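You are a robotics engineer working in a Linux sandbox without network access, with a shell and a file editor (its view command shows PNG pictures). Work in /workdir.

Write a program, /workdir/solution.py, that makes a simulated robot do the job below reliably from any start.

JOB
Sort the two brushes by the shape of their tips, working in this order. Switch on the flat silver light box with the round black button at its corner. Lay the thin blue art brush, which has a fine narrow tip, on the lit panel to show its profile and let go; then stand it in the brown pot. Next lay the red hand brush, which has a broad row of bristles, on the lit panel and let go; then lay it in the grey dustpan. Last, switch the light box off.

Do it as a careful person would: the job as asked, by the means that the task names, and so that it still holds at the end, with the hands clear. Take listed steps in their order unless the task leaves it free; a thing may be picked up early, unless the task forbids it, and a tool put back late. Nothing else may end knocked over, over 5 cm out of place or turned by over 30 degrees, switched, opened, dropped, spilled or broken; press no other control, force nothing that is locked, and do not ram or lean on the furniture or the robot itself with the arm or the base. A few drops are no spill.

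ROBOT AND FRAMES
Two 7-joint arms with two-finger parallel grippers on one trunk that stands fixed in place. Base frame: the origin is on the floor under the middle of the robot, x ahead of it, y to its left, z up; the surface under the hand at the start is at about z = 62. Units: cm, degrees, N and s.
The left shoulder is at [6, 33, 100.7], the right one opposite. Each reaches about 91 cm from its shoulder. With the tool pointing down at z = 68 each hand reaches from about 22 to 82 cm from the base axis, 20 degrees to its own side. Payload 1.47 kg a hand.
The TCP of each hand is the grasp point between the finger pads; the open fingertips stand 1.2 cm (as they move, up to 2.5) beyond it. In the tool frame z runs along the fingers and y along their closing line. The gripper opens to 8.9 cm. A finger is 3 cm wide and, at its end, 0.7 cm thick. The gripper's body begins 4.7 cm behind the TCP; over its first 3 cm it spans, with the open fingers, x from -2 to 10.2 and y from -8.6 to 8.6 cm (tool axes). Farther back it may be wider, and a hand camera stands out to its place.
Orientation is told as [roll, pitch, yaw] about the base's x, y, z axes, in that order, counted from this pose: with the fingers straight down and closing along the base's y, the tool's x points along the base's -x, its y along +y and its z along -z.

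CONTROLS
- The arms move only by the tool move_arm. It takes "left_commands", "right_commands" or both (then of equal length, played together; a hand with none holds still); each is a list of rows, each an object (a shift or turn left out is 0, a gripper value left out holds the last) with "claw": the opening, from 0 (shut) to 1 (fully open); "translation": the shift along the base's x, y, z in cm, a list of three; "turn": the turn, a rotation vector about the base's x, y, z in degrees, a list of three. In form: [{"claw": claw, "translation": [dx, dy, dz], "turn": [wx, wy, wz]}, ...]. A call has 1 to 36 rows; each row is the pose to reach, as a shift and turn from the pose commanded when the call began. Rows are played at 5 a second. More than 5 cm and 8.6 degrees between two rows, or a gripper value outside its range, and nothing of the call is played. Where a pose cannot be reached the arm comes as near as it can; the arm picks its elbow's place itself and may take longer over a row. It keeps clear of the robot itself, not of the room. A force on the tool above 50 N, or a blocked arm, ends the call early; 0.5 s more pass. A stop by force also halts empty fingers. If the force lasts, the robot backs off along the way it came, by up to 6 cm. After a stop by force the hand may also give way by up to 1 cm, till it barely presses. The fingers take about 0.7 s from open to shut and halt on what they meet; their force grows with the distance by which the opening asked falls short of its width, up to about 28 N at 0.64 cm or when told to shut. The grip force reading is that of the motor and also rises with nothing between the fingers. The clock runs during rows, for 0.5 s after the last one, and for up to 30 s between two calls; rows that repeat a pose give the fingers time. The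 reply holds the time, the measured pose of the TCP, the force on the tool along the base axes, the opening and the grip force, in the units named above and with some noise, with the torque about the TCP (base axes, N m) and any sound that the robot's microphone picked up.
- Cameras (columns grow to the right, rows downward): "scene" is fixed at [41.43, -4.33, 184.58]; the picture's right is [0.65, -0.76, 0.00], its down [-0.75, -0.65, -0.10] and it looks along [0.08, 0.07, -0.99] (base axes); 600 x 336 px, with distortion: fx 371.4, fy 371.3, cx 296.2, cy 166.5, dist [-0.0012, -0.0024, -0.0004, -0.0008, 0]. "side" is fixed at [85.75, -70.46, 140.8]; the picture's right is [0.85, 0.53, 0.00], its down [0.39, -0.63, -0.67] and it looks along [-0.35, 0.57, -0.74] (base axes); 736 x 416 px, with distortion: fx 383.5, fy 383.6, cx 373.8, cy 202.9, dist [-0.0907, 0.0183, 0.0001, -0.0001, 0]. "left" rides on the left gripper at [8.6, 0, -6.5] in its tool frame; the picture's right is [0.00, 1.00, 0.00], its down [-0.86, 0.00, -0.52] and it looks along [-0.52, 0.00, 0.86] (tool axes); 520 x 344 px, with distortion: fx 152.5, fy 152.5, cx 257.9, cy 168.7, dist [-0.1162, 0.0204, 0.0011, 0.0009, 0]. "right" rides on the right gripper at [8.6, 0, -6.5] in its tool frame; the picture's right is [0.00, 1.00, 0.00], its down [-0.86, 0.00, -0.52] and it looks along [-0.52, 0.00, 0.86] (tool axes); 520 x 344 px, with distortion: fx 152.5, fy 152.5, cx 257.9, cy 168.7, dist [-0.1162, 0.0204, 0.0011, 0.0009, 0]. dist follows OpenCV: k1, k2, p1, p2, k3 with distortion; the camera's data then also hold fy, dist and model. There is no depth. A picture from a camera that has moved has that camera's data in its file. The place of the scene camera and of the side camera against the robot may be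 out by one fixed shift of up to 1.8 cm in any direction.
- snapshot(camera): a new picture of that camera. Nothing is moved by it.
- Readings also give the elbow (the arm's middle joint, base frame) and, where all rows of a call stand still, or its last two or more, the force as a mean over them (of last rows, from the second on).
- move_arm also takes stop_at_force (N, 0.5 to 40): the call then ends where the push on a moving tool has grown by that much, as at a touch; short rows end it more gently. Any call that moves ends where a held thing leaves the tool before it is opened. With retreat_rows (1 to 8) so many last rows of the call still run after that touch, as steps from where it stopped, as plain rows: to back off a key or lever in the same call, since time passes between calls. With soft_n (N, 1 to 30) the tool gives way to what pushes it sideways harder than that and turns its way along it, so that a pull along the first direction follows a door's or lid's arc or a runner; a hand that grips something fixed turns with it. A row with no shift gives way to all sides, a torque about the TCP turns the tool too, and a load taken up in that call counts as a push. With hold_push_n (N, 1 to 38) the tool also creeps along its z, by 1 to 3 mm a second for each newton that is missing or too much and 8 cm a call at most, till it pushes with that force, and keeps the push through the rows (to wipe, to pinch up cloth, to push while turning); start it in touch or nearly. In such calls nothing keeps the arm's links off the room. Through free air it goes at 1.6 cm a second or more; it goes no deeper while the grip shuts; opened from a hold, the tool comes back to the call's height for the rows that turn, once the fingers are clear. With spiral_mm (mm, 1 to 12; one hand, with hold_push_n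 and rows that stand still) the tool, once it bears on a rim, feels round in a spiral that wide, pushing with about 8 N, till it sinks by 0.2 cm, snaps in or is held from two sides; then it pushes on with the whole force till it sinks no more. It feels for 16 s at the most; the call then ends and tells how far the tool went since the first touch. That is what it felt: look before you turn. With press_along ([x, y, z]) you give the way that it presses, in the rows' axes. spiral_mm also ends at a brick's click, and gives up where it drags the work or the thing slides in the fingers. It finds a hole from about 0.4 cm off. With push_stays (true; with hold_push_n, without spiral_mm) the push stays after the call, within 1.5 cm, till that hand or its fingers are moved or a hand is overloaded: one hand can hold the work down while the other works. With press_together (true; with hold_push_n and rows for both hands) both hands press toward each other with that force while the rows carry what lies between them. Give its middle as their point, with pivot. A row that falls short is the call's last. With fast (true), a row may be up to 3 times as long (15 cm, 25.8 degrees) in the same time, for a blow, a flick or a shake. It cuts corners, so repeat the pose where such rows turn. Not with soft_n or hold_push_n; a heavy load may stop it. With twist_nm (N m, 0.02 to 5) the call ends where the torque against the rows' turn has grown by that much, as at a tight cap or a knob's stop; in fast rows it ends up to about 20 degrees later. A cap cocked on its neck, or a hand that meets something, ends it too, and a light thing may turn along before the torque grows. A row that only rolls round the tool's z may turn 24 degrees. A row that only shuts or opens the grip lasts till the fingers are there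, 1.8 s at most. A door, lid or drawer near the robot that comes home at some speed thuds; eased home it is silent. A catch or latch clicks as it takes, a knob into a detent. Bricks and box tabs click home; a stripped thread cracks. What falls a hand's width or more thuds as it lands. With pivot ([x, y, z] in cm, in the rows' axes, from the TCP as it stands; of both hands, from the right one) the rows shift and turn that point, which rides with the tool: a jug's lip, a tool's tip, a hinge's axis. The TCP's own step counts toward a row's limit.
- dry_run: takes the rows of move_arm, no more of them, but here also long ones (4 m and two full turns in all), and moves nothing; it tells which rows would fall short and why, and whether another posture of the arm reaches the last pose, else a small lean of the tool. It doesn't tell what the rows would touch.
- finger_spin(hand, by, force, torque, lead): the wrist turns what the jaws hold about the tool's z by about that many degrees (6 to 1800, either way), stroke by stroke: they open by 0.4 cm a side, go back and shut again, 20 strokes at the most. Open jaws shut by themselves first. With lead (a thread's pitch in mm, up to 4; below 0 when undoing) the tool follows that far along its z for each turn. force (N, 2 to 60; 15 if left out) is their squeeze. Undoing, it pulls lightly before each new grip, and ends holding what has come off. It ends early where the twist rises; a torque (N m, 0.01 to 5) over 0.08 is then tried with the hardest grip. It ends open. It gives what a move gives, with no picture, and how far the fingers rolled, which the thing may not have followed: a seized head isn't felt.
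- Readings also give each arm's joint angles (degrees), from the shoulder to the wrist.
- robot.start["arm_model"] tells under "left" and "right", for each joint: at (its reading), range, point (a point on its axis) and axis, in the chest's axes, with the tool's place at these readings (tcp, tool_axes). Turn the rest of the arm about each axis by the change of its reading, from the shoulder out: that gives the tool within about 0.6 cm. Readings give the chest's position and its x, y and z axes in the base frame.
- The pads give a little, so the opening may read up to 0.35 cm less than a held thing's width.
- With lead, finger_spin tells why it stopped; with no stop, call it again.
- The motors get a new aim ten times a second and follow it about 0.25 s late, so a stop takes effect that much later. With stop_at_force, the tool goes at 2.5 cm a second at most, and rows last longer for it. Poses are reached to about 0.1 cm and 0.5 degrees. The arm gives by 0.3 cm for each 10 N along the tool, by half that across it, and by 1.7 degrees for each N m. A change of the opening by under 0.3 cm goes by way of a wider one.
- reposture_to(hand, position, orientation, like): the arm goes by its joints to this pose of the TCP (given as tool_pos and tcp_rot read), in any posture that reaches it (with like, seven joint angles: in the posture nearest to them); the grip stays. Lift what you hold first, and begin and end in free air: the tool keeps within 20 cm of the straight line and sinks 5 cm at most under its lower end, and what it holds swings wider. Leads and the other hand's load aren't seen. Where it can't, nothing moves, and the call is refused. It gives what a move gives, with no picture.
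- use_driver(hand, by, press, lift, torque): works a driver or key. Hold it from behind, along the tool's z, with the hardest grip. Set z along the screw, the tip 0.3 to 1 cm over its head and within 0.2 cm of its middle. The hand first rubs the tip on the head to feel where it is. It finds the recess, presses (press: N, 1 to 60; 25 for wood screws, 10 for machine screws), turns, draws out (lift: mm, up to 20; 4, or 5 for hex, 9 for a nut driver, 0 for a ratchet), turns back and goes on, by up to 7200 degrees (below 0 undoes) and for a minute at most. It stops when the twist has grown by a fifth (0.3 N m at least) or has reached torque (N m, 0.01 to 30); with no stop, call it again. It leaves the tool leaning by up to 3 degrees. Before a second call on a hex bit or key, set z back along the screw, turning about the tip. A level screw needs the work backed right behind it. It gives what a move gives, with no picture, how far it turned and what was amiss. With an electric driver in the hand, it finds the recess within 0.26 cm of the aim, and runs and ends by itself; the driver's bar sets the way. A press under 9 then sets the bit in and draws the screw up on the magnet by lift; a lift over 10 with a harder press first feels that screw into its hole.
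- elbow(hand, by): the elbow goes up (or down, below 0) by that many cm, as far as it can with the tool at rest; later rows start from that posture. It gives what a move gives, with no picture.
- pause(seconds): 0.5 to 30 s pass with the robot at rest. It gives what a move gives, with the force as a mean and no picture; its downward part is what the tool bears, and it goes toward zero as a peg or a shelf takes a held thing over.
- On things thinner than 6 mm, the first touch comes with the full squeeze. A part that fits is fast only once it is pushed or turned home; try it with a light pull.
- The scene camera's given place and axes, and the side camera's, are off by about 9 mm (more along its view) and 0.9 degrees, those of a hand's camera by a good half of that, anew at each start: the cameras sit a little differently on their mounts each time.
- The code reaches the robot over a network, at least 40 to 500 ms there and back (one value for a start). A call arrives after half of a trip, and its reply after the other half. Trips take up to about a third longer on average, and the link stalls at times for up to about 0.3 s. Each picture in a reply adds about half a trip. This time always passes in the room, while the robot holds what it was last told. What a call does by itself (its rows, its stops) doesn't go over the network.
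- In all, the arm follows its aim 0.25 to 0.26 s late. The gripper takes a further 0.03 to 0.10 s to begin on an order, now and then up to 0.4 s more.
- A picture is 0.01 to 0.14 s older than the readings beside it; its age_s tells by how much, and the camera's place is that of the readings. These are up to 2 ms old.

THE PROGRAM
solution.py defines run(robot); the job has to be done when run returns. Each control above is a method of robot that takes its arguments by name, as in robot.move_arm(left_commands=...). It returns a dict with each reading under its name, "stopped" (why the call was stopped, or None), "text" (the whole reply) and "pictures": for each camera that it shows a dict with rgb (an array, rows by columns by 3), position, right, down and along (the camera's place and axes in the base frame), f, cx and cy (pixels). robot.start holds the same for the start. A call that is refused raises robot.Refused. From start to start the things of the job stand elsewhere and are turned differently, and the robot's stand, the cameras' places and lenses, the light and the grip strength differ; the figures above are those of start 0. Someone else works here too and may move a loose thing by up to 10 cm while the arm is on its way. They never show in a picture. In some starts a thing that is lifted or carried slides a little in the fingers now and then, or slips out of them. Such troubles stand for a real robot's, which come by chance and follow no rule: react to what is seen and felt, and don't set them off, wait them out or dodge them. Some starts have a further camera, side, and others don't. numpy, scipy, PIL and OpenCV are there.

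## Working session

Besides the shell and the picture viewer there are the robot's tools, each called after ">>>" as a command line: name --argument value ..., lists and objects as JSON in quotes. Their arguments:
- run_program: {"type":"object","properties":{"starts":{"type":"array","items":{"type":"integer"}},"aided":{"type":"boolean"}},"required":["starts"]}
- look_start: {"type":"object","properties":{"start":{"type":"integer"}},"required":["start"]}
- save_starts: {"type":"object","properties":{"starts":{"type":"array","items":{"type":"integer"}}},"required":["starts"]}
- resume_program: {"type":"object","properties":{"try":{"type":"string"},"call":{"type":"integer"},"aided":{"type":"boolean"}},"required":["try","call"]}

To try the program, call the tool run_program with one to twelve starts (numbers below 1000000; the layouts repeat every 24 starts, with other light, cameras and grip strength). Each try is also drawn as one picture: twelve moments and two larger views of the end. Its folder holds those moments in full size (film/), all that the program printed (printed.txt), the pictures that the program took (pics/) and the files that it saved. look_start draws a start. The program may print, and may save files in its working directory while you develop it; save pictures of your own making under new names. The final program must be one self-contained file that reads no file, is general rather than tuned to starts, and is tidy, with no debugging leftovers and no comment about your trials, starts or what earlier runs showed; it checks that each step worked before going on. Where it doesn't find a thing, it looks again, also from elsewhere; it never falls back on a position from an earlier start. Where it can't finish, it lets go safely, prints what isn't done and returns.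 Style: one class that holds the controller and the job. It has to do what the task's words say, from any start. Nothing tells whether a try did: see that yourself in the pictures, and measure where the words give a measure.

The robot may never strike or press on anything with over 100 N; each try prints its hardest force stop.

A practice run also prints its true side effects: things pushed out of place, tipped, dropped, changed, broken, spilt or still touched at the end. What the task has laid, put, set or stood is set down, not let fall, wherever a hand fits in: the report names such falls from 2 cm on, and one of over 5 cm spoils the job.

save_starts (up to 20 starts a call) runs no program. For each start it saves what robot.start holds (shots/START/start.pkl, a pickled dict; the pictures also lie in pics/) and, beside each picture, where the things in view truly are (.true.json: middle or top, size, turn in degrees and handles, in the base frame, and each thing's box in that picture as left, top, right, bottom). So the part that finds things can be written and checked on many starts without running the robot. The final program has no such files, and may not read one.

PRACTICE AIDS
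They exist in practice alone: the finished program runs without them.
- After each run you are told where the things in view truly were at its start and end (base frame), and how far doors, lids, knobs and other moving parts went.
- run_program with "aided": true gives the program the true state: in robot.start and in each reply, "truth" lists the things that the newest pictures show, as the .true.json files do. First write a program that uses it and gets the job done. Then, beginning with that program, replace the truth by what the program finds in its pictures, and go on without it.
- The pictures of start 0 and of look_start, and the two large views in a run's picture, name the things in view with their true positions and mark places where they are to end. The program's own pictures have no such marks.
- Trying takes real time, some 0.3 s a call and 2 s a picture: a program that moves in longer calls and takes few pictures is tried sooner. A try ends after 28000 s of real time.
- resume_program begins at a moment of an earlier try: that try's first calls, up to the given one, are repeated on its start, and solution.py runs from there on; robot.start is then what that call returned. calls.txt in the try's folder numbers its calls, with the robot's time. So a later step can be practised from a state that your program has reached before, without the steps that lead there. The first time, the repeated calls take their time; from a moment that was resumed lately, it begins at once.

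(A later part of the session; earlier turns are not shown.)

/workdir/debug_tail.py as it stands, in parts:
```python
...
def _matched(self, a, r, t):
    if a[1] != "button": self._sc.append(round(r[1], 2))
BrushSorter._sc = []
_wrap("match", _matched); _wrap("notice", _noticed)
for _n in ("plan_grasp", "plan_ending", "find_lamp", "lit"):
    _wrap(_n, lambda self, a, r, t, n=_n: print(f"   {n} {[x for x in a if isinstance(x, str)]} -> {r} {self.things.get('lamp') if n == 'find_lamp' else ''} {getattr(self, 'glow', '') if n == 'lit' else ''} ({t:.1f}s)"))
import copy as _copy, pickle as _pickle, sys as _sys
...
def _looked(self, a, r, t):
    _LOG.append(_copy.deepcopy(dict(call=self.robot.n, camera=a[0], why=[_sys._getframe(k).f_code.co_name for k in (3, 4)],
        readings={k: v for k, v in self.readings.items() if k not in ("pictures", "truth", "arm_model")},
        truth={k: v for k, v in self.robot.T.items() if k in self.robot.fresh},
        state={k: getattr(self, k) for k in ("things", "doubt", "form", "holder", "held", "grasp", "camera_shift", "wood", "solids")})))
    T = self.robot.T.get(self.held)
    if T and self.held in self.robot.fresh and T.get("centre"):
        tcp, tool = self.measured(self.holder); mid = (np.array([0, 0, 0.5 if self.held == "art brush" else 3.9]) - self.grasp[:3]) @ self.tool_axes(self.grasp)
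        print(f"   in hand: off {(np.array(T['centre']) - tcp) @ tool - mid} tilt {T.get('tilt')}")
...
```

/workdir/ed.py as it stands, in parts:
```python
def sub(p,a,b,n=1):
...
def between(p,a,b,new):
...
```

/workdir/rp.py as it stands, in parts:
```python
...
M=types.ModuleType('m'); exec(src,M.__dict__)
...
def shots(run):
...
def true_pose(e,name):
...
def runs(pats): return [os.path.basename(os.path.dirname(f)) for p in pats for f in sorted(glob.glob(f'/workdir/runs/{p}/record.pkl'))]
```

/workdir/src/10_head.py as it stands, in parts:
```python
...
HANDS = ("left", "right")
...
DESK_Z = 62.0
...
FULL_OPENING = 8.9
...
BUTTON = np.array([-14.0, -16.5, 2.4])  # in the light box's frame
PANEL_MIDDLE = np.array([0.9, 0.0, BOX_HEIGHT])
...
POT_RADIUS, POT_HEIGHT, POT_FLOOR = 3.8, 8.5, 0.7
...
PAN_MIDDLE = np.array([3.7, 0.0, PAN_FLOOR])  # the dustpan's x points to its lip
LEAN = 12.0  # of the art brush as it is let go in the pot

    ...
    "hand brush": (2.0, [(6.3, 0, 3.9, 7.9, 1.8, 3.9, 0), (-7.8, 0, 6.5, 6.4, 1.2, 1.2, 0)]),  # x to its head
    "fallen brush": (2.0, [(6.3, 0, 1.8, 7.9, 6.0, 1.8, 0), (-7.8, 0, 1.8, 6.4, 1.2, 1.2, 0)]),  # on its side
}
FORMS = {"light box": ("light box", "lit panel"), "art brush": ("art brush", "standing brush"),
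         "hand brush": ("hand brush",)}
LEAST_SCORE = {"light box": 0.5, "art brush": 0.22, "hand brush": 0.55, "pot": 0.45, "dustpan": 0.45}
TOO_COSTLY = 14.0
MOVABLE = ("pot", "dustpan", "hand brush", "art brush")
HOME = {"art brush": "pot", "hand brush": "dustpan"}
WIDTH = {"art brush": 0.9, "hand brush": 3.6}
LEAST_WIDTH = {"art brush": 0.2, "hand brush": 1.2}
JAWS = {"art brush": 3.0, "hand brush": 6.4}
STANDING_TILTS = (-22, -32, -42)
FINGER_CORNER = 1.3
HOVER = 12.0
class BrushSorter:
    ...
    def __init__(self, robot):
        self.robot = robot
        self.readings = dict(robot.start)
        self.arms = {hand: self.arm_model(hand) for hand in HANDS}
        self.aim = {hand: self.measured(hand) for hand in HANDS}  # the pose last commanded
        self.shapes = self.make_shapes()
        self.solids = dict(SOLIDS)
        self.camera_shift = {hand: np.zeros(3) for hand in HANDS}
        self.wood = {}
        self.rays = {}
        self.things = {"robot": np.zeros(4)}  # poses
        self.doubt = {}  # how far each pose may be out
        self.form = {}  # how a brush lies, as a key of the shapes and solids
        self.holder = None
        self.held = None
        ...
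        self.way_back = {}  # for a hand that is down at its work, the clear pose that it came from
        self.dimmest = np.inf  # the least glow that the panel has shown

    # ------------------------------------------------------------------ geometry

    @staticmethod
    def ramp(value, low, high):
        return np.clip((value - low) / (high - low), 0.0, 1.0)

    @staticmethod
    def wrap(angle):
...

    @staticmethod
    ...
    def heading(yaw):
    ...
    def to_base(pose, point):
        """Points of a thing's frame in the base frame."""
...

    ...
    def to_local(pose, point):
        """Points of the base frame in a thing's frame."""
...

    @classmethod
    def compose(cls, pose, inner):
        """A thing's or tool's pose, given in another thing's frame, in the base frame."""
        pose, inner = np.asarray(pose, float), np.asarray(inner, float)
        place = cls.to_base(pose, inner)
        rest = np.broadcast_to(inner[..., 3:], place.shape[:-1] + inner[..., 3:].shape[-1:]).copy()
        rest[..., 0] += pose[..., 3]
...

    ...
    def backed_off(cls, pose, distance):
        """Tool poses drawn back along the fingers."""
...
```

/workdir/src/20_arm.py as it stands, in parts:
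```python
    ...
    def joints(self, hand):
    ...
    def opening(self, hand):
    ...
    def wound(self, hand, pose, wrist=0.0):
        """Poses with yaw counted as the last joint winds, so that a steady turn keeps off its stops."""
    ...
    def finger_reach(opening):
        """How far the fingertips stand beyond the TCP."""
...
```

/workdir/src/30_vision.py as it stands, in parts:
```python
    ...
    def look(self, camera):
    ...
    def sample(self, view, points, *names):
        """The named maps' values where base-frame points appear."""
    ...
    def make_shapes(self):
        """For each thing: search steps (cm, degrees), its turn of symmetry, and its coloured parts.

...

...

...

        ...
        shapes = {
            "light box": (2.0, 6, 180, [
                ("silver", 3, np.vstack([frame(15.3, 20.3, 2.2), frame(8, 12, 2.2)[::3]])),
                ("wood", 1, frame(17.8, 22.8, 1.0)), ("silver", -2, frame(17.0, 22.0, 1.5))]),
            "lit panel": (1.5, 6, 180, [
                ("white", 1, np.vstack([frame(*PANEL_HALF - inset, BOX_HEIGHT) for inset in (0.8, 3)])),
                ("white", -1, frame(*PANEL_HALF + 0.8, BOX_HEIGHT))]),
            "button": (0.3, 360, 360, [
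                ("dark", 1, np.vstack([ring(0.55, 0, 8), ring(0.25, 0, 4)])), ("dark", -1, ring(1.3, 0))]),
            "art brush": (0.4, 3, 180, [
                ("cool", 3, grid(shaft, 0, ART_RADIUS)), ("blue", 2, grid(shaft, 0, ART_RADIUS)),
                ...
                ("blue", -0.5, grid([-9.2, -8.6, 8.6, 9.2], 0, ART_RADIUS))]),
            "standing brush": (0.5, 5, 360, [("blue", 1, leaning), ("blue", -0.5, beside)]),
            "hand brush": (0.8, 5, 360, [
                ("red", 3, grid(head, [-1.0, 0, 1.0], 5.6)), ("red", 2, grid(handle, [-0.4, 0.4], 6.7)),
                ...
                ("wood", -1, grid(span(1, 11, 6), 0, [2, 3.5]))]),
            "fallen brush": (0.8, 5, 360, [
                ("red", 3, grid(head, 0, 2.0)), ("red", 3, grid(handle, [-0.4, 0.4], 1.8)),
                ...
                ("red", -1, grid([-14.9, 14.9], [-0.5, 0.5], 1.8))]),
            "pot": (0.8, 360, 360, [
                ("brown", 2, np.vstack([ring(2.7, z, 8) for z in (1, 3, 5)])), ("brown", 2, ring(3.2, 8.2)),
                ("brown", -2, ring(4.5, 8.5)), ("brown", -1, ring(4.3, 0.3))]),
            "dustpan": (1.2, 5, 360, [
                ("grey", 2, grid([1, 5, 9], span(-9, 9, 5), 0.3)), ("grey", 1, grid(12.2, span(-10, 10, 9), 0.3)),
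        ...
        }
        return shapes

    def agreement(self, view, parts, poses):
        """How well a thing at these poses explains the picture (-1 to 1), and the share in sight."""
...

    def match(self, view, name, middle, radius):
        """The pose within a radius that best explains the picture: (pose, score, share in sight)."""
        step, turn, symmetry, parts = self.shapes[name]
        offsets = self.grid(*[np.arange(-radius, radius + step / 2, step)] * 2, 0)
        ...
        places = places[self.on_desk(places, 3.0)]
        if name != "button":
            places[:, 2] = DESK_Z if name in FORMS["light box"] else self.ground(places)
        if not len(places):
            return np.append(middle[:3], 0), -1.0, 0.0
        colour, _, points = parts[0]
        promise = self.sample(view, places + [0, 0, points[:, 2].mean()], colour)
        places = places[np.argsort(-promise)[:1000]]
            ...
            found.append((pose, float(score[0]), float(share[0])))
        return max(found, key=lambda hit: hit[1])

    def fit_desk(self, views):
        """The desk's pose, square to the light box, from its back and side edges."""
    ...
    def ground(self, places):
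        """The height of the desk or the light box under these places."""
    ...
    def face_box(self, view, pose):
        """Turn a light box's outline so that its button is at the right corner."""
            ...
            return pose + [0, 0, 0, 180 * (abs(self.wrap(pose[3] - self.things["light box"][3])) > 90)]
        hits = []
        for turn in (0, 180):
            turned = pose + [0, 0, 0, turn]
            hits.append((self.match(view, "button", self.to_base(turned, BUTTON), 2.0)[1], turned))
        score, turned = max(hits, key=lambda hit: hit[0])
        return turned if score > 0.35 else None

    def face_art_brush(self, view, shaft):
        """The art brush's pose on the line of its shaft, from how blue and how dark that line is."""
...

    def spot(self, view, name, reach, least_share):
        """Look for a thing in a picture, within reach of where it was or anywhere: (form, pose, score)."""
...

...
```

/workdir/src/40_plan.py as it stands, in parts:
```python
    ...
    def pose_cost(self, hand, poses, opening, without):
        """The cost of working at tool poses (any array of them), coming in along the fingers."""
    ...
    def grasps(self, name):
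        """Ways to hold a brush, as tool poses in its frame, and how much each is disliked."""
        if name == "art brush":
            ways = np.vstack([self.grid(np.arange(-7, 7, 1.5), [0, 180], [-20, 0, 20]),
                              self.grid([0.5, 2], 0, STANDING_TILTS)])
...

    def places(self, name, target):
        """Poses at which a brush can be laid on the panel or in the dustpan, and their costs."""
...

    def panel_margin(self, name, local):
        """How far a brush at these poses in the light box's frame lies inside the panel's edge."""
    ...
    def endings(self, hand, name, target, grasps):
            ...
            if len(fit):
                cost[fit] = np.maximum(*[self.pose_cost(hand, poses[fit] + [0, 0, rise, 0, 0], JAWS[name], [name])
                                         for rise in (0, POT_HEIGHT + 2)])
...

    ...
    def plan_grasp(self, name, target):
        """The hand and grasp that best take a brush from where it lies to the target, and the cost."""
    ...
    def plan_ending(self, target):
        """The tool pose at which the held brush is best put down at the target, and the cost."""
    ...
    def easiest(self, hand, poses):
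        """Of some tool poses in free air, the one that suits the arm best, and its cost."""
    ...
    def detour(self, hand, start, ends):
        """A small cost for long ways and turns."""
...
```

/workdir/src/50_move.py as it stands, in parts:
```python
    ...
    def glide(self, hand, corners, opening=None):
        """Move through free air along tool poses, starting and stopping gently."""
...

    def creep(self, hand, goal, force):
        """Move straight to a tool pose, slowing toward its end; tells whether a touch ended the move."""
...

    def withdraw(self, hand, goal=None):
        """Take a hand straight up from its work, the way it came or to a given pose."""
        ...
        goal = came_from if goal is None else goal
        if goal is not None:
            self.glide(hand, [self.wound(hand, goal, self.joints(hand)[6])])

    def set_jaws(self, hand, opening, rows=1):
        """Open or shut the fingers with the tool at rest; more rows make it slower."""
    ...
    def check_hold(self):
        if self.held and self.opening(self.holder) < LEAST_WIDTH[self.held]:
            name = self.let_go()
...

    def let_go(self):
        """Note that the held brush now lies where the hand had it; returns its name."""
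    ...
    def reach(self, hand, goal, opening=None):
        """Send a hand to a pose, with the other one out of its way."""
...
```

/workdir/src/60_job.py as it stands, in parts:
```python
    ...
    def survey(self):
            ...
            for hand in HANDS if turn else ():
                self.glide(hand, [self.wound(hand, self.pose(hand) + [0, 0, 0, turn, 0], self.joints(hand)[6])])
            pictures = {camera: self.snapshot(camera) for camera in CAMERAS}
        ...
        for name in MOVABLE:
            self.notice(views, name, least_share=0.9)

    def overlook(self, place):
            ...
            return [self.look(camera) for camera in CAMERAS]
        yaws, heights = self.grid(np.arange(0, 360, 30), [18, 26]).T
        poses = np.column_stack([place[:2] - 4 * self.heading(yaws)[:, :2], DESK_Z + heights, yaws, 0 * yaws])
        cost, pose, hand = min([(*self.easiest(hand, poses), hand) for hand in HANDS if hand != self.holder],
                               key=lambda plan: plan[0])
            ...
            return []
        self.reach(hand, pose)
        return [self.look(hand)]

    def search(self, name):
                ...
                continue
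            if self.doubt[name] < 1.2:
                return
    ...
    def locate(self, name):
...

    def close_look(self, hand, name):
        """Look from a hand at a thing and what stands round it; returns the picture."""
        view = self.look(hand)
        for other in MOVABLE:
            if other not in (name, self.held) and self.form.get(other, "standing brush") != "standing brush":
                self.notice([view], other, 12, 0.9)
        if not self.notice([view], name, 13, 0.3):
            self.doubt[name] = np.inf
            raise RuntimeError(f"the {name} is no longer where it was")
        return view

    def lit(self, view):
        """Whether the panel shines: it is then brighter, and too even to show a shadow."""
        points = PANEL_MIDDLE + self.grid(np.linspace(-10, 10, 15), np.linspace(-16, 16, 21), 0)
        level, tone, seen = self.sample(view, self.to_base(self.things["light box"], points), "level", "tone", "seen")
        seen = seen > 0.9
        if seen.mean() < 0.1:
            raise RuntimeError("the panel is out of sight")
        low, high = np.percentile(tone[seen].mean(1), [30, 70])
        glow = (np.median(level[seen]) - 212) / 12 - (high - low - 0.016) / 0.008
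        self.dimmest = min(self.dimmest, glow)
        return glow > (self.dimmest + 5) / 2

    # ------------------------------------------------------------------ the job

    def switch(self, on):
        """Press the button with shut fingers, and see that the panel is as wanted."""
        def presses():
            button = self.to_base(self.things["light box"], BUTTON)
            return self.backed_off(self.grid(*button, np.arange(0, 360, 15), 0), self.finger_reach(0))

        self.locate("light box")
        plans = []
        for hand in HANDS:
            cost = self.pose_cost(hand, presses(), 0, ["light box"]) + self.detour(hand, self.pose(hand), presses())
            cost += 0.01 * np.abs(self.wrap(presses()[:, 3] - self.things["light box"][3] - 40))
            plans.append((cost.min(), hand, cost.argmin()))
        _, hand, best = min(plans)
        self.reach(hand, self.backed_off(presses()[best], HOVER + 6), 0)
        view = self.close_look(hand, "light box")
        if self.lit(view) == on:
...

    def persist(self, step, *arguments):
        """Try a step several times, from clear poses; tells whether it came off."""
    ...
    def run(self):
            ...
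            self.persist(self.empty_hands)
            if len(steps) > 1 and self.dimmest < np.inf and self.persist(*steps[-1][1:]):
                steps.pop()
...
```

View /workdir/v/a.jpg

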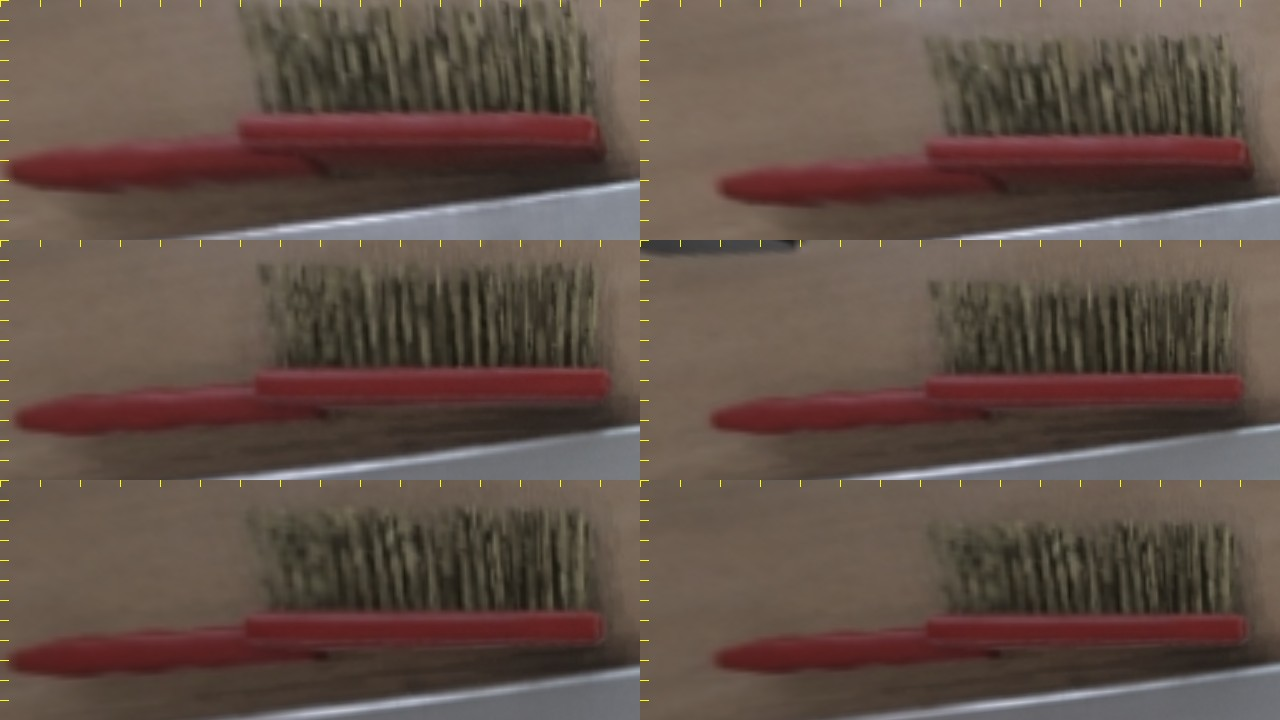

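```bash
cd /workdir && cat > /tmp/e.py <<'E'
import sys; sys.path.insert(0,'/workdir')
from ed import *
between('10_head.py','    "fallen brush": (2.0','TOO_COSTLY','''    **{form: (2.0, [(6.3, 0, 1.8, 7.9, 3.0, 1.8, 0), (-7.8, 3.7 * back, 3.0, 6.4, 1.0, 0.6, 0)])
       for form, back in FALLEN.items()},
}
LOOKS = {"light box": ("light box", "lit panel")}
LOOKS_ONCE_HANDLED = {"art brush": ("art brush", "standing brush"), "hand brush": ("hand brush", *FALLEN)}
''')
sub('10_head.py','''LEAN = 12.0''','''HAND_WEIGHT, HAND_BALANCE = 2.3, 3.7  # the hand brush's weight in N, and where along it that acts
FALLEN = {"brush on its left": 1, "brush on its right": -1}  # the hand brush on a side: where its back faces in y
LEAN = 12.0''')
between('10_head.py','WIDTH = {','STANDING_TILTS','''WIDTH = {"art brush": 0.9, "hand brush": 3.6, **dict.fromkeys(FALLEN, 6.0)}
JAWS = {"art brush": 3.0, "hand brush": 6.4, **dict.fromkeys(FALLEN, 8.6)}
''')
sub('10_head.py','''        self.dimmest = np.inf  # the least glow that the panel has shown
''','''        self.handled = set()
        self.shining = False
''')
sub('10_head.py','''    @staticmethod
    def grid(''','''    @classmethod
    def near(cls, pose, other, distance, angle=180):
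        return np.linalg.norm(pose[:3] - other[:3]) < distance and abs(cls.wrap(pose[3] - other[3])) <= angle

    @staticmethod
    def grid(''')
sub('30_vision.py','''            "cool":''','''            "olive": ramp(green_blue - red_green, 0.03, 0.13),
            "cool":''')
sub('30_vision.py','''"""For each thing: search steps (cm, degrees), its turn of symmetry, and its coloured parts.''','''"""For each form of a thing: the least score, search steps (cm, degrees), turn of symmetry, and parts.''')
for a,b in (('"light box": (2.0','"light box": (0.5, 2.0'),('"lit panel": (1.5','"lit panel": (0.5, 1.5'),('"button": (0.3','"button": (0.35, 0.3'),('"art brush": (0.4','"art brush": (0.22, 0.4'),('"standing brush": (0.5','"standing brush": (0.45, 0.5'),('"hand brush": (0.8','"hand brush": (0.55, 0.8'),('"pot": (0.8','"pot": (0.4, 0.8'),('"dustpan": (1.2','"dustpan": (0.5, 1.2')): sub('30_vision.py',a,b)
between('30_vision.py','            "fallen brush": (0.8','            "pot": (0.4','')
sub('30_vision.py','''        }
        return shapes''','''        }
        grip = span([-13.2, 4.0, 2.2], [-2.5, 3.35, 2.2], 9)
        for form, back in FALLEN.items():
            parts = [("red", 3, grid(head, 2.3, 3.4)), ("red", 2, grip), ("olive", 3, grid(head, [-1.6, 0.4], 3.0)),
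                     ("red", -2, grid(head, 0.8, 3.4)), ("red", -1, grid(head[2:], 4.2, 1.0)),
                     ("red", -2, np.vstack([grip + [0, 1.6, 0], grip - [0, 1.6, 0]])),
                     ("red", 1, np.array([[13.6, 2.3, 3.4], [-13.7, 4.0, 1.8]])),
                     ("red", -1, np.array([[14.9, 2.3, 2.0], [-14.8, 4.0, 1.8]]))]
            shapes[form] = (0.5, 0.8, 5, 360, [(colour, weight, points * [1, back, 1]) for colour, weight, points in parts])
        return shapes''')
sub('30_vision.py','''    def match(self, view, name, middle, radius):
        """The pose within a radius that best explains the picture: (pose, score, share in sight)."""
        step, turn, symmetry, parts = self.shapes[name]''','''    def match(self, view, form, middle, radius, least_share=0.5):
        """The pose within a radius that best explains the picture: (pose, score, share in sight), or None."""
        least_score, step, turn, symmetry, parts = self.shapes[form]''')
sub('30_vision.py','''        if name != "button":
            places[:, 2] = DESK_Z if name in FORMS["light box"] else self.ground(places)
        if not len(places):
            return np.append(middle[:3], 0), -1.0, 0.0''','''        if not len(places):
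            return None
        if form != "button":
            places[:, 2] = DESK_Z if form in LOOKS["light box"] else self.ground(places)''')
sub('30_vision.py','''        return max(found, key=lambda hit: hit[1])

    def fit_desk''','''        pose, score, share = max(found, key=lambda hit: hit[1])
        if share < least_share or score < share * (least_score + 0.3 * (1 - share)):
            return None
        return pose, score, share

    def fit_desk''')
sub('30_vision.py','''        hits = []
        for turn in (0, 180):
            turned = pose + [0, 0, 0, turn]
            hits.append((self.match(view, "button", self.to_base(turned, BUTTON), 2.0)[1], turned))
        score, turned = max(hits, key=lambda hit: hit[0])
        return turned if score > 0.35 else None''','''        best, faced = 0, None
        for turned in (pose, pose + [0, 0, 0, 180]):
            hit = self.match(view, "button", self.to_base(turned, BUTTON), 2.0)
            if hit and hit[1] > best:
                best, faced = hit[1], turned
        return faced''')
between('30_vision.py','    def spot(',None,'''    def spot(self, view, name, form, reach, least_share):
        """Look for one form of a thing, within reach of where it was or anywhere: (pose, score, share), or None."""
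        if form == "standing brush":
            return self.match(view, form, self.things["pot"], 0.5, least_share)
        middle, radius = (self.things[name], reach) if reach else (np.array([45, 0, DESK_Z]), 95)
        hit = self.match(view, form, middle, radius, least_share)
        if not hit:
            return None
        pose = hit[0]
        if name == "light box":
            pose = self.face_box(view, pose)
            if form == "lit panel" and pose is not None:
                pose = self.compose(pose, [-PANEL_MIDDLE[0], 0, 0, 0])
        elif form == "art brush":
            pose = self.face_art_brush(view, pose)
        return None if pose is None else (pose, *hit[1:])

    def notice(self, views, name, reach=None, least_share=0.65):
        """Update a thing's pose from the best of these pictures; tells whether any showed it."""
        found = []
        for view in views:
            for form in (LOOKS_ONCE_HANDLED if name in self.handled else LOOKS).get(name, [name]):
                hit = self.spot(view, name, form, reach, least_share)
                if hit:
                    pose, score, share = hit
                    distance = np.linalg.norm(pose[:3] - view["origin"])
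                    doubt = (0.3 + 0.0006 * distance ** 2 if view["camera"] in HANDS else 3.0) / share ** 3
                    found.append((score - 0.05 * doubt, doubt, form if form in self.solids else name, pose))
        if not found:
            return False
        _, doubt, form, pose = max(found, key=lambda hit: hit[0])
        known = self.doubt.get(name, np.inf)
        if doubt <= known + 0.3 or not self.near(pose, self.things[name], doubt + known):
            self.things[name], self.form[name], self.doubt[name] = pose, form, doubt
        return True

''')
# planning by form
between('40_plan.py','''        if name == "art brush":
            ways''','    def places(','''        form = self.form[name]
        if name == "art brush":
            along, flip, tilt = np.vstack([self.grid(np.arange(-7, 7, 1.5), [0, 180], [-20, 0, 20]),
                                           self.grid([0.5, 2], 0, STANDING_TILTS)]).T
            height, dislike = 0.12, np.abs(along + 0.5) * 0.12 + np.abs(tilt) * 0.015
        else:
            alongs, height = ([4.5, 6.5], 0.7) if form in FALLEN else ([1, 3, 5.5], 3.8)
            along, flip, tilt = self.grid(alongs, [0, 180], [-30, -15, 0, 15, 25]).T
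            dislike = np.abs(along - HAND_BALANCE) * 0.4 + np.abs(tilt) * 0.03
        grasps = np.column_stack([along, 0 * along, 0 * along, flip, tilt])
        grasps[:, 2] = height + FINGER_CORNER * np.abs(np.sin(np.radians(tilt)))
        return self.backed_off(grasps, self.finger_reach(WIDTH[form])), dislike

    def jaws(self, name):
        return JAWS[self.form[name]]

''')
sub('40_plan.py','JAWS[name]','self.jaws(name)',0)
sub('50_move.py','self.opening(self.holder) < LEAST_WIDTH[self.held]','self.opening(self.holder) < 0.3 * WIDTH[self.form[self.held]]')
sub('50_move.py','''    def creep(self''','''    def shift(self, hand, goal):
        """Glide straight to a nearby tool pose."""
        self.glide(hand, [self.wound(hand, goal, self.joints(hand)[6])])

    def creep(self''')
sub('50_move.py','''        if goal is not None:
            self.glide(hand, [self.wound(hand, goal, self.joints(hand)[6])])''','''        if goal is not None:
            self.shift(hand, goal)''')
sub('60_job.py','self.glide(hand, [self.wound(hand, self.pose(hand) + [0, 0, 0, turn, 0], self.joints(hand)[6])])','self.shift(hand, self.pose(hand) + [0, 0, 0, turn, 0])')
sub('60_job.py','self.notice(views, name, least_share=0.9)','self.notice(views, name, least_share=0.97)')
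between('60_job.py','        yaws, heights','        cost, pose, hand','''        poses = np.array([[*(place[:2] - back * self.heading(yaw)[:2]), DESK_Z + height, yaw, tilt]
                          for back, height, tilt in ((4, 22, 0), (4, 27, 0), (12, 22, 20))
                          for yaw in range(0, 360, 30)])
''')
sub('60_job.py','''        self.reach(hand, pose)
        return''','''        self.reach(hand, pose, FULL_OPENING)
        return''')
sub('60_job.py','if self.doubt[name] < 1.2:','if self.doubt[name] < 1.2 or name == "light box":')
between('60_job.py','    def close_look(','    def persist(','''    def close_look(self, hand, name):
        """Look afresh from a hand at a thing, and at what stands round it; returns the picture."""
        view = self.look(hand)
        for other in MOVABLE:
            if other != name and other in self.things and other not in self.handled:
                self.notice([view], other, 12, 0.97)
        self.doubt[name] = np.inf
        if not self.notice([view], name, 13, 0.45):
            raise RuntimeError(f"the {name} is no longer where it was")
        return view

    def glow(self, view):
        """How bright the panel looks, beside the desk and in itself."""
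        points = PANEL_MIDDLE + self.grid(np.linspace(-10, 10, 15), np.linspace(-16, 16, 21), 0)
        level, tone, seen = self.sample(view, self.to_base(self.things["light box"], points), "level", "tone", "seen")
        if seen.mean() < 0.1:
            raise RuntimeError("the panel is out of sight")
        return np.median((tone.mean(1) + level / 250)[seen > 0.9])

    def between_fingers(self, hand, name):
        """Whether a brush still lies where the open fingers have come down."""
        view, form = self.look(hand), self.form[name]
        if name == "art brush":
            hit = self.spot(view, name, form, 4, 0.5)
            return bool(hit) and self.near(hit[0], self.things[name], 2.5, 10)
        poses = self.compose(self.things[name], self.grid([-1, 0, 1], [-0.5, 0, 0.5], 0, [-3, 0, 3]))
        score, share = self.agreement(view, self.shapes[form][-1], poses)
        return (score > 0.45 * share).any()

    def out_of_balance(self, hand):
        """Whether the wrist feels the hand brush to be held far from where it should be."""
        across = self.heading(self.pose(hand)[3] - self.grasp[3] + 90)
        lever = 100 * across @ self.readings[hand + "_torque"] / HAND_WEIGHT
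        return abs(HAND_BALANCE - lever - self.grasp[0]) > 4.5

    # ------------------------------------------------------------------ the job

    def switch(self, on):
        """Press the button with shut fingers, and see that the panel changes as wanted."""
        def presses():
            button = self.to_base(self.things["light box"], BUTTON)
            return self.backed_off(self.grid(*button, np.arange(0, 360, 15), 0), self.finger_reach(0))

        if self.shining == on:
            return
        self.locate("light box")
        plans = []
        for hand in HANDS:
            cost = self.pose_cost(hand, presses(), 0, ["light box"]) + self.detour(hand, self.pose(hand), presses())
            cost += 0.01 * np.abs(self.wrap(presses()[:, 3] - self.things["light box"][3] - 40))
            plans.append((cost.min(), hand, cost.argmin()))
        _, hand, best = min(plans)
        self.reach(hand, self.backed_off(presses()[best], HOVER + 6), 0)
        view = self.close_look(hand, "light box")
        before = self.glow(view)
        button = self.match(view, "button", self.to_base(self.things["light box"], BUTTON), 2.5)
        if not button:
            self.doubt["light box"] = np.inf
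            raise RuntimeError("the button was not found")
        press = np.append(button[0][:2], presses()[best, 2:])
        self.shift(hand, self.backed_off(press, 3))
        self.creep(hand, self.backed_off(press, -0.7), 5.0)
        self.withdraw(hand, self.backed_off(press, HOVER + 6))
        change = self.glow(self.look(hand)) - before
        if abs(change) > 0.2:
            self.shining = change > 0
        if self.shining != on:
            raise RuntimeError("the light box did not switch")

    def approach(self, name, target):
        """Bring a hand above a brush in a way that suits the target; returns the hand and its grasp."""
        for _ in range(4):
            cost, hand, grasp = self.plan_grasp(name, target)
            if cost > 2 * TOO_COSTLY:
                self.doubt[name] = np.inf
                raise RuntimeError(f"no way to take the {name}")
            form, planned = self.form[name], self.compose(self.things[name], grasp)
            self.reach(hand, self.backed_off(planned, HOVER), self.jaws(name))
            self.close_look(hand, name)
            if self.form[name] == form and self.near(self.compose(self.things[name], grasp), planned, 1.5, 8):
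                return hand, grasp
        raise RuntimeError(f"the {name} was not seen to lie still")

    def pick(self, name, target):
        """Take a brush up; one that lies badly for the target is first turned round on the panel."""
        self.locate(name)
        if target != "light box" and self.plan_grasp(name, target)[0] > TOO_COSTLY:
            self.lay(name, "light box")
        hand, grasp = self.approach(name, target)
        pose = self.compose(self.things[name], grasp)
        self.shift(hand, self.backed_off(pose, HOVER - 3))
        self.creep(hand, pose - [0, 0, 0.3 * (name == "art brush"), 0, 0], 2.5)
        if self.pose(hand)[2] > pose[2] + 0.6 or not self.between_fingers(hand, name):
            self.doubt[name] = np.inf
            raise RuntimeError(f"the {name} is not between the fingers")
        self.set_jaws(hand, 0, 2)
        self.holder, self.held, self.grasp = hand, name, grasp
        self.handled.add(name)
        self.check_hold()
        self.withdraw(hand, self.pose(hand) + [0, 0, 4, 0, 0])
        if name == "hand brush" and self.out_of_balance(hand):
            self.set_down(pose)
            self.release()
            self.doubt[name] = np.inf
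            raise RuntimeError(f"the {name} was taken by its end")

    def bring(self, name, target):
        """Carry a brush to just above the target; returns the tool pose at which to set it down."""
        self.locate(target)
        if not self.held:
            self.pick(name, target)
        hand = self.holder
        for _ in range(4):
            cost, pose = self.plan_ending(target)
            if cost > 2 * TOO_COSTLY:
                raise RuntimeError(f"no way to bring the {name} to the {target}")
            planned = self.things[target]
            outlook = hover = pose + [0, 0, POT_HEIGHT + 3 if target == "pot" else 8, 0, 0]
            if target == "pot":  # from straight above, it is out of the camera's sight
                outlook = self.easiest(hand, np.array([
                    hover - [*back * self.heading(pose[3]), 0, less] for back, less in ((12, 0), (7, 15), (2, 30))]))[1]
            self.reach(hand, outlook)
            if target == "light box":
                return pose
            self.close_look(hand, target)
            if self.near(self.things[target], planned, 1.5, 5):
                change = np.append(self.things[target][:3] - planned[:3], [0, 0])
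                self.shift(hand, hover + change - [0, 0, 1, 0, 0])
                return pose + change
        raise RuntimeError(f"the {target} was not seen to stand still")

    def set_down(self, pose):
        """Lower the held brush until it is borne; returns how far above the given pose that was."""
        hand = self.holder
        if not self.creep(hand, pose - [0, 0, 0.6, 0, 0], 2.0):
            self.creep(hand, pose - [0, 0, 1.8, 0, 0], 2.0)
        elif self.pose(hand)[2] > pose[2] + 0.8:
            self.creep(hand, pose, 4.0)  # levels a brush that hangs askew
        return self.pose(hand)[2] - pose[2]

    def release(self):
        hand = self.holder
        self.set_jaws(hand, self.jaws(self.let_go()), 3)
        self.withdraw(hand, self.backed_off(self.pose(hand), HOVER))

    def start_afresh(self, target):
        """After a bad fit at the target, lay the brush back on the panel so as to take it anew."""
        name = self.held
        self.withdraw(self.holder)
        self.lay(name, "light box")
        self.doubt[target] = np.inf
        raise RuntimeError(f"the {name} did not go into the {target}")

    def lay(self, name, target):
        """Lay a brush on the panel or in the dustpan, let go, and see that it lies there."""
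        pose = self.bring(name, target)
        hand = self.holder
        if self.set_down(pose) > 2.0 and target == "dustpan":
            self.start_afresh(target)
        self.release()
        view = self.close_look(hand, name)
        self.notice([view], target, 12)
        brush, place = self.things[name], self.things[target]
        local = np.append(self.to_local(place, brush[:3]), brush[3] - place[3])
        inside = (np.abs(local[:3] - PAN_MIDDLE) < 8).all() if target == "dustpan" else self.panel_margin(name, local) > -0.5
        if not inside:
            raise RuntimeError(f"the {name} does not lie well within the {target}")

    def stand(self, name, target):
        """Stand the art brush in the pot, tip up, let go, and see that it stands there."""
        if not self.held:
            self.locate(name)
            if self.form[name] == "standing brush":
                return
        pose = self.bring(name, target)
        hand = self.holder
        if self.set_down(pose) > 5.0:
            self.start_afresh(target)
        pot = self.spot(self.look(hand), target, target, 6, 0.5)
        if not pot or not self.near(pot[0], self.things[target], 3.2):
            raise RuntimeError(f"the {name} has come down beside the {target}")
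        self.release()
        self.close_look(hand, name)
        if self.form[name] != "standing brush":
            raise RuntimeError(f"the {name} does not stand in the {target}")

    def empty_hands(self):
        """Put a brush that is still held down on the panel."""
        if self.held:
            self.lay(self.held, "light box")

''')
sub('60_job.py','if len(steps) > 1 and self.dimmest < np.inf and self.persist(*steps[-1][1:]):','if len(steps) > 1 and self.shining and self.persist(*steps[-1][1:]):')
s=open('/workdir/debug_tail.py').read()
s=s.replace('self._sc.append(round(r[1], 2))','self._sc.append((round(r[1], 2), round(r[2], 2)) if r else 0)').replace('"find_lamp", "lit")','"find_lamp", "glow", "between_fingers", "out_of_balance", "set_down")').replace(" {getattr(self, 'glow', '') if n == 'lit' else ''}","").replace('"wood", "solids")','"wood", "solids", "handled")')
open('/workdir/debug_tail.py','w').write(s)
E
python3 /tmp/e.py && ./build.sh && cat > /tmp/fb2.py <<'E'
import sys; sys.path.insert(0,'/workdir')
from rp import *
np.set_printoptions(precision=2)
for run in runs(sys.argv[1:]):
  out=[]
  for e in shots(run):
    T=true_pose(e,'hand brush')
    if T is None or e['state']['held'] or 'desk' not in e['state']['things'] or e['camera']=='scene' or e['why'][0]=='pick': continue
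    B,v,p=e['make']()
    if np.linalg.norm(T[:3]-v['origin'])>36 or (T[4]>45 and e['call']>70): continue
    B.things['hand brush']=np.array([T[0]+2,T[1]-2,62,T[3]]); r=[]
    for f in M.LOOKS_ONCE_HANDLED['hand brush']:
        hit=B.spot(v,'hand brush',f,13,0.45); r.append(hit)
    sc=[h[1] if h else 0 for h in r]; k=int(np.argmax(sc))
    if T[4]>45: print(e['call'],np.array(sc),B.to_local(T[:4],r[k][0][:3])[:2],round(B.wrap(r[k][0][3]-T[3])),r[k][2])
    elif max(sc[1:])>0: out.append(f"#{e['call']}{e['why'][1][:4]}:{sc[0]:.2f}/{max(sc[1:]):.2f}")
  print(run[4:],*out)
E
python3 /tmp/fb2.py '014*'
```

```text
1301 solution.py
57 [0.61 0.97 0.58] [-0.13 -0.89] 1 1.0
59 [0.64 0.98 0.61] [ 0.01 -0.95] 0 1.0
61 [0.58 0.95 0.64] [-0.01 -0.87] 1 0.9666666984558105
63 [0.63 0.99 0.59] [ 0.23 -1.11] 0 1.0
65 [0.59 0.99 0.63] [-0.02 -1.14] 0 1.0
67 [0.63 0.99 0.59] [-0.24 -0.96] 0 1.0
69 [0.59 1.   0.65] [ 0.01 -1.15] 0 1.0
start10 #12swit:0.99/0.52 #16pers:0.99/0.50 #31lay:0.86/0.55 #33pick:0.78/0.50
start11 #13swit:1.00/0.51 #31lay:0.64/0.56 #33pick:0.58/0.54 #80swit:0.59/0.43 #84pers:0.62/0.44
start12 #15pers:0.69/0.36 #30lay:0.63/0.59 #34pick:0.90/0.64
start13
start14 #12swit:0.90/0.61 #16pers:0.90/0.57
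start16 #16pers:0.54/0.39 #83swit:0.67/0.48 #87pers:0.70/0.51
start4 #13swit:0.90/0.53 #33lay:0.61/0.51 #36pick:0.72/0.48
start5 #12swit:0.95/0.48 #16pers:0.89/0.51 #77lay:1.00/0.53
start6 #36pick:0.76/0.49
start7 #32lay:0.77/0.52 #34pick:0.73/0.51
start8 #12swit:0.85/0.55 #16pers:0.92/0.55 #32lay:0.65/0.59 #35pick:0.87/0.57
start9 #13swit:0.98/0.52 #17pers:0.98/0.51 #32lay:0.00/0.36 #35pick:0.60/0.58
```

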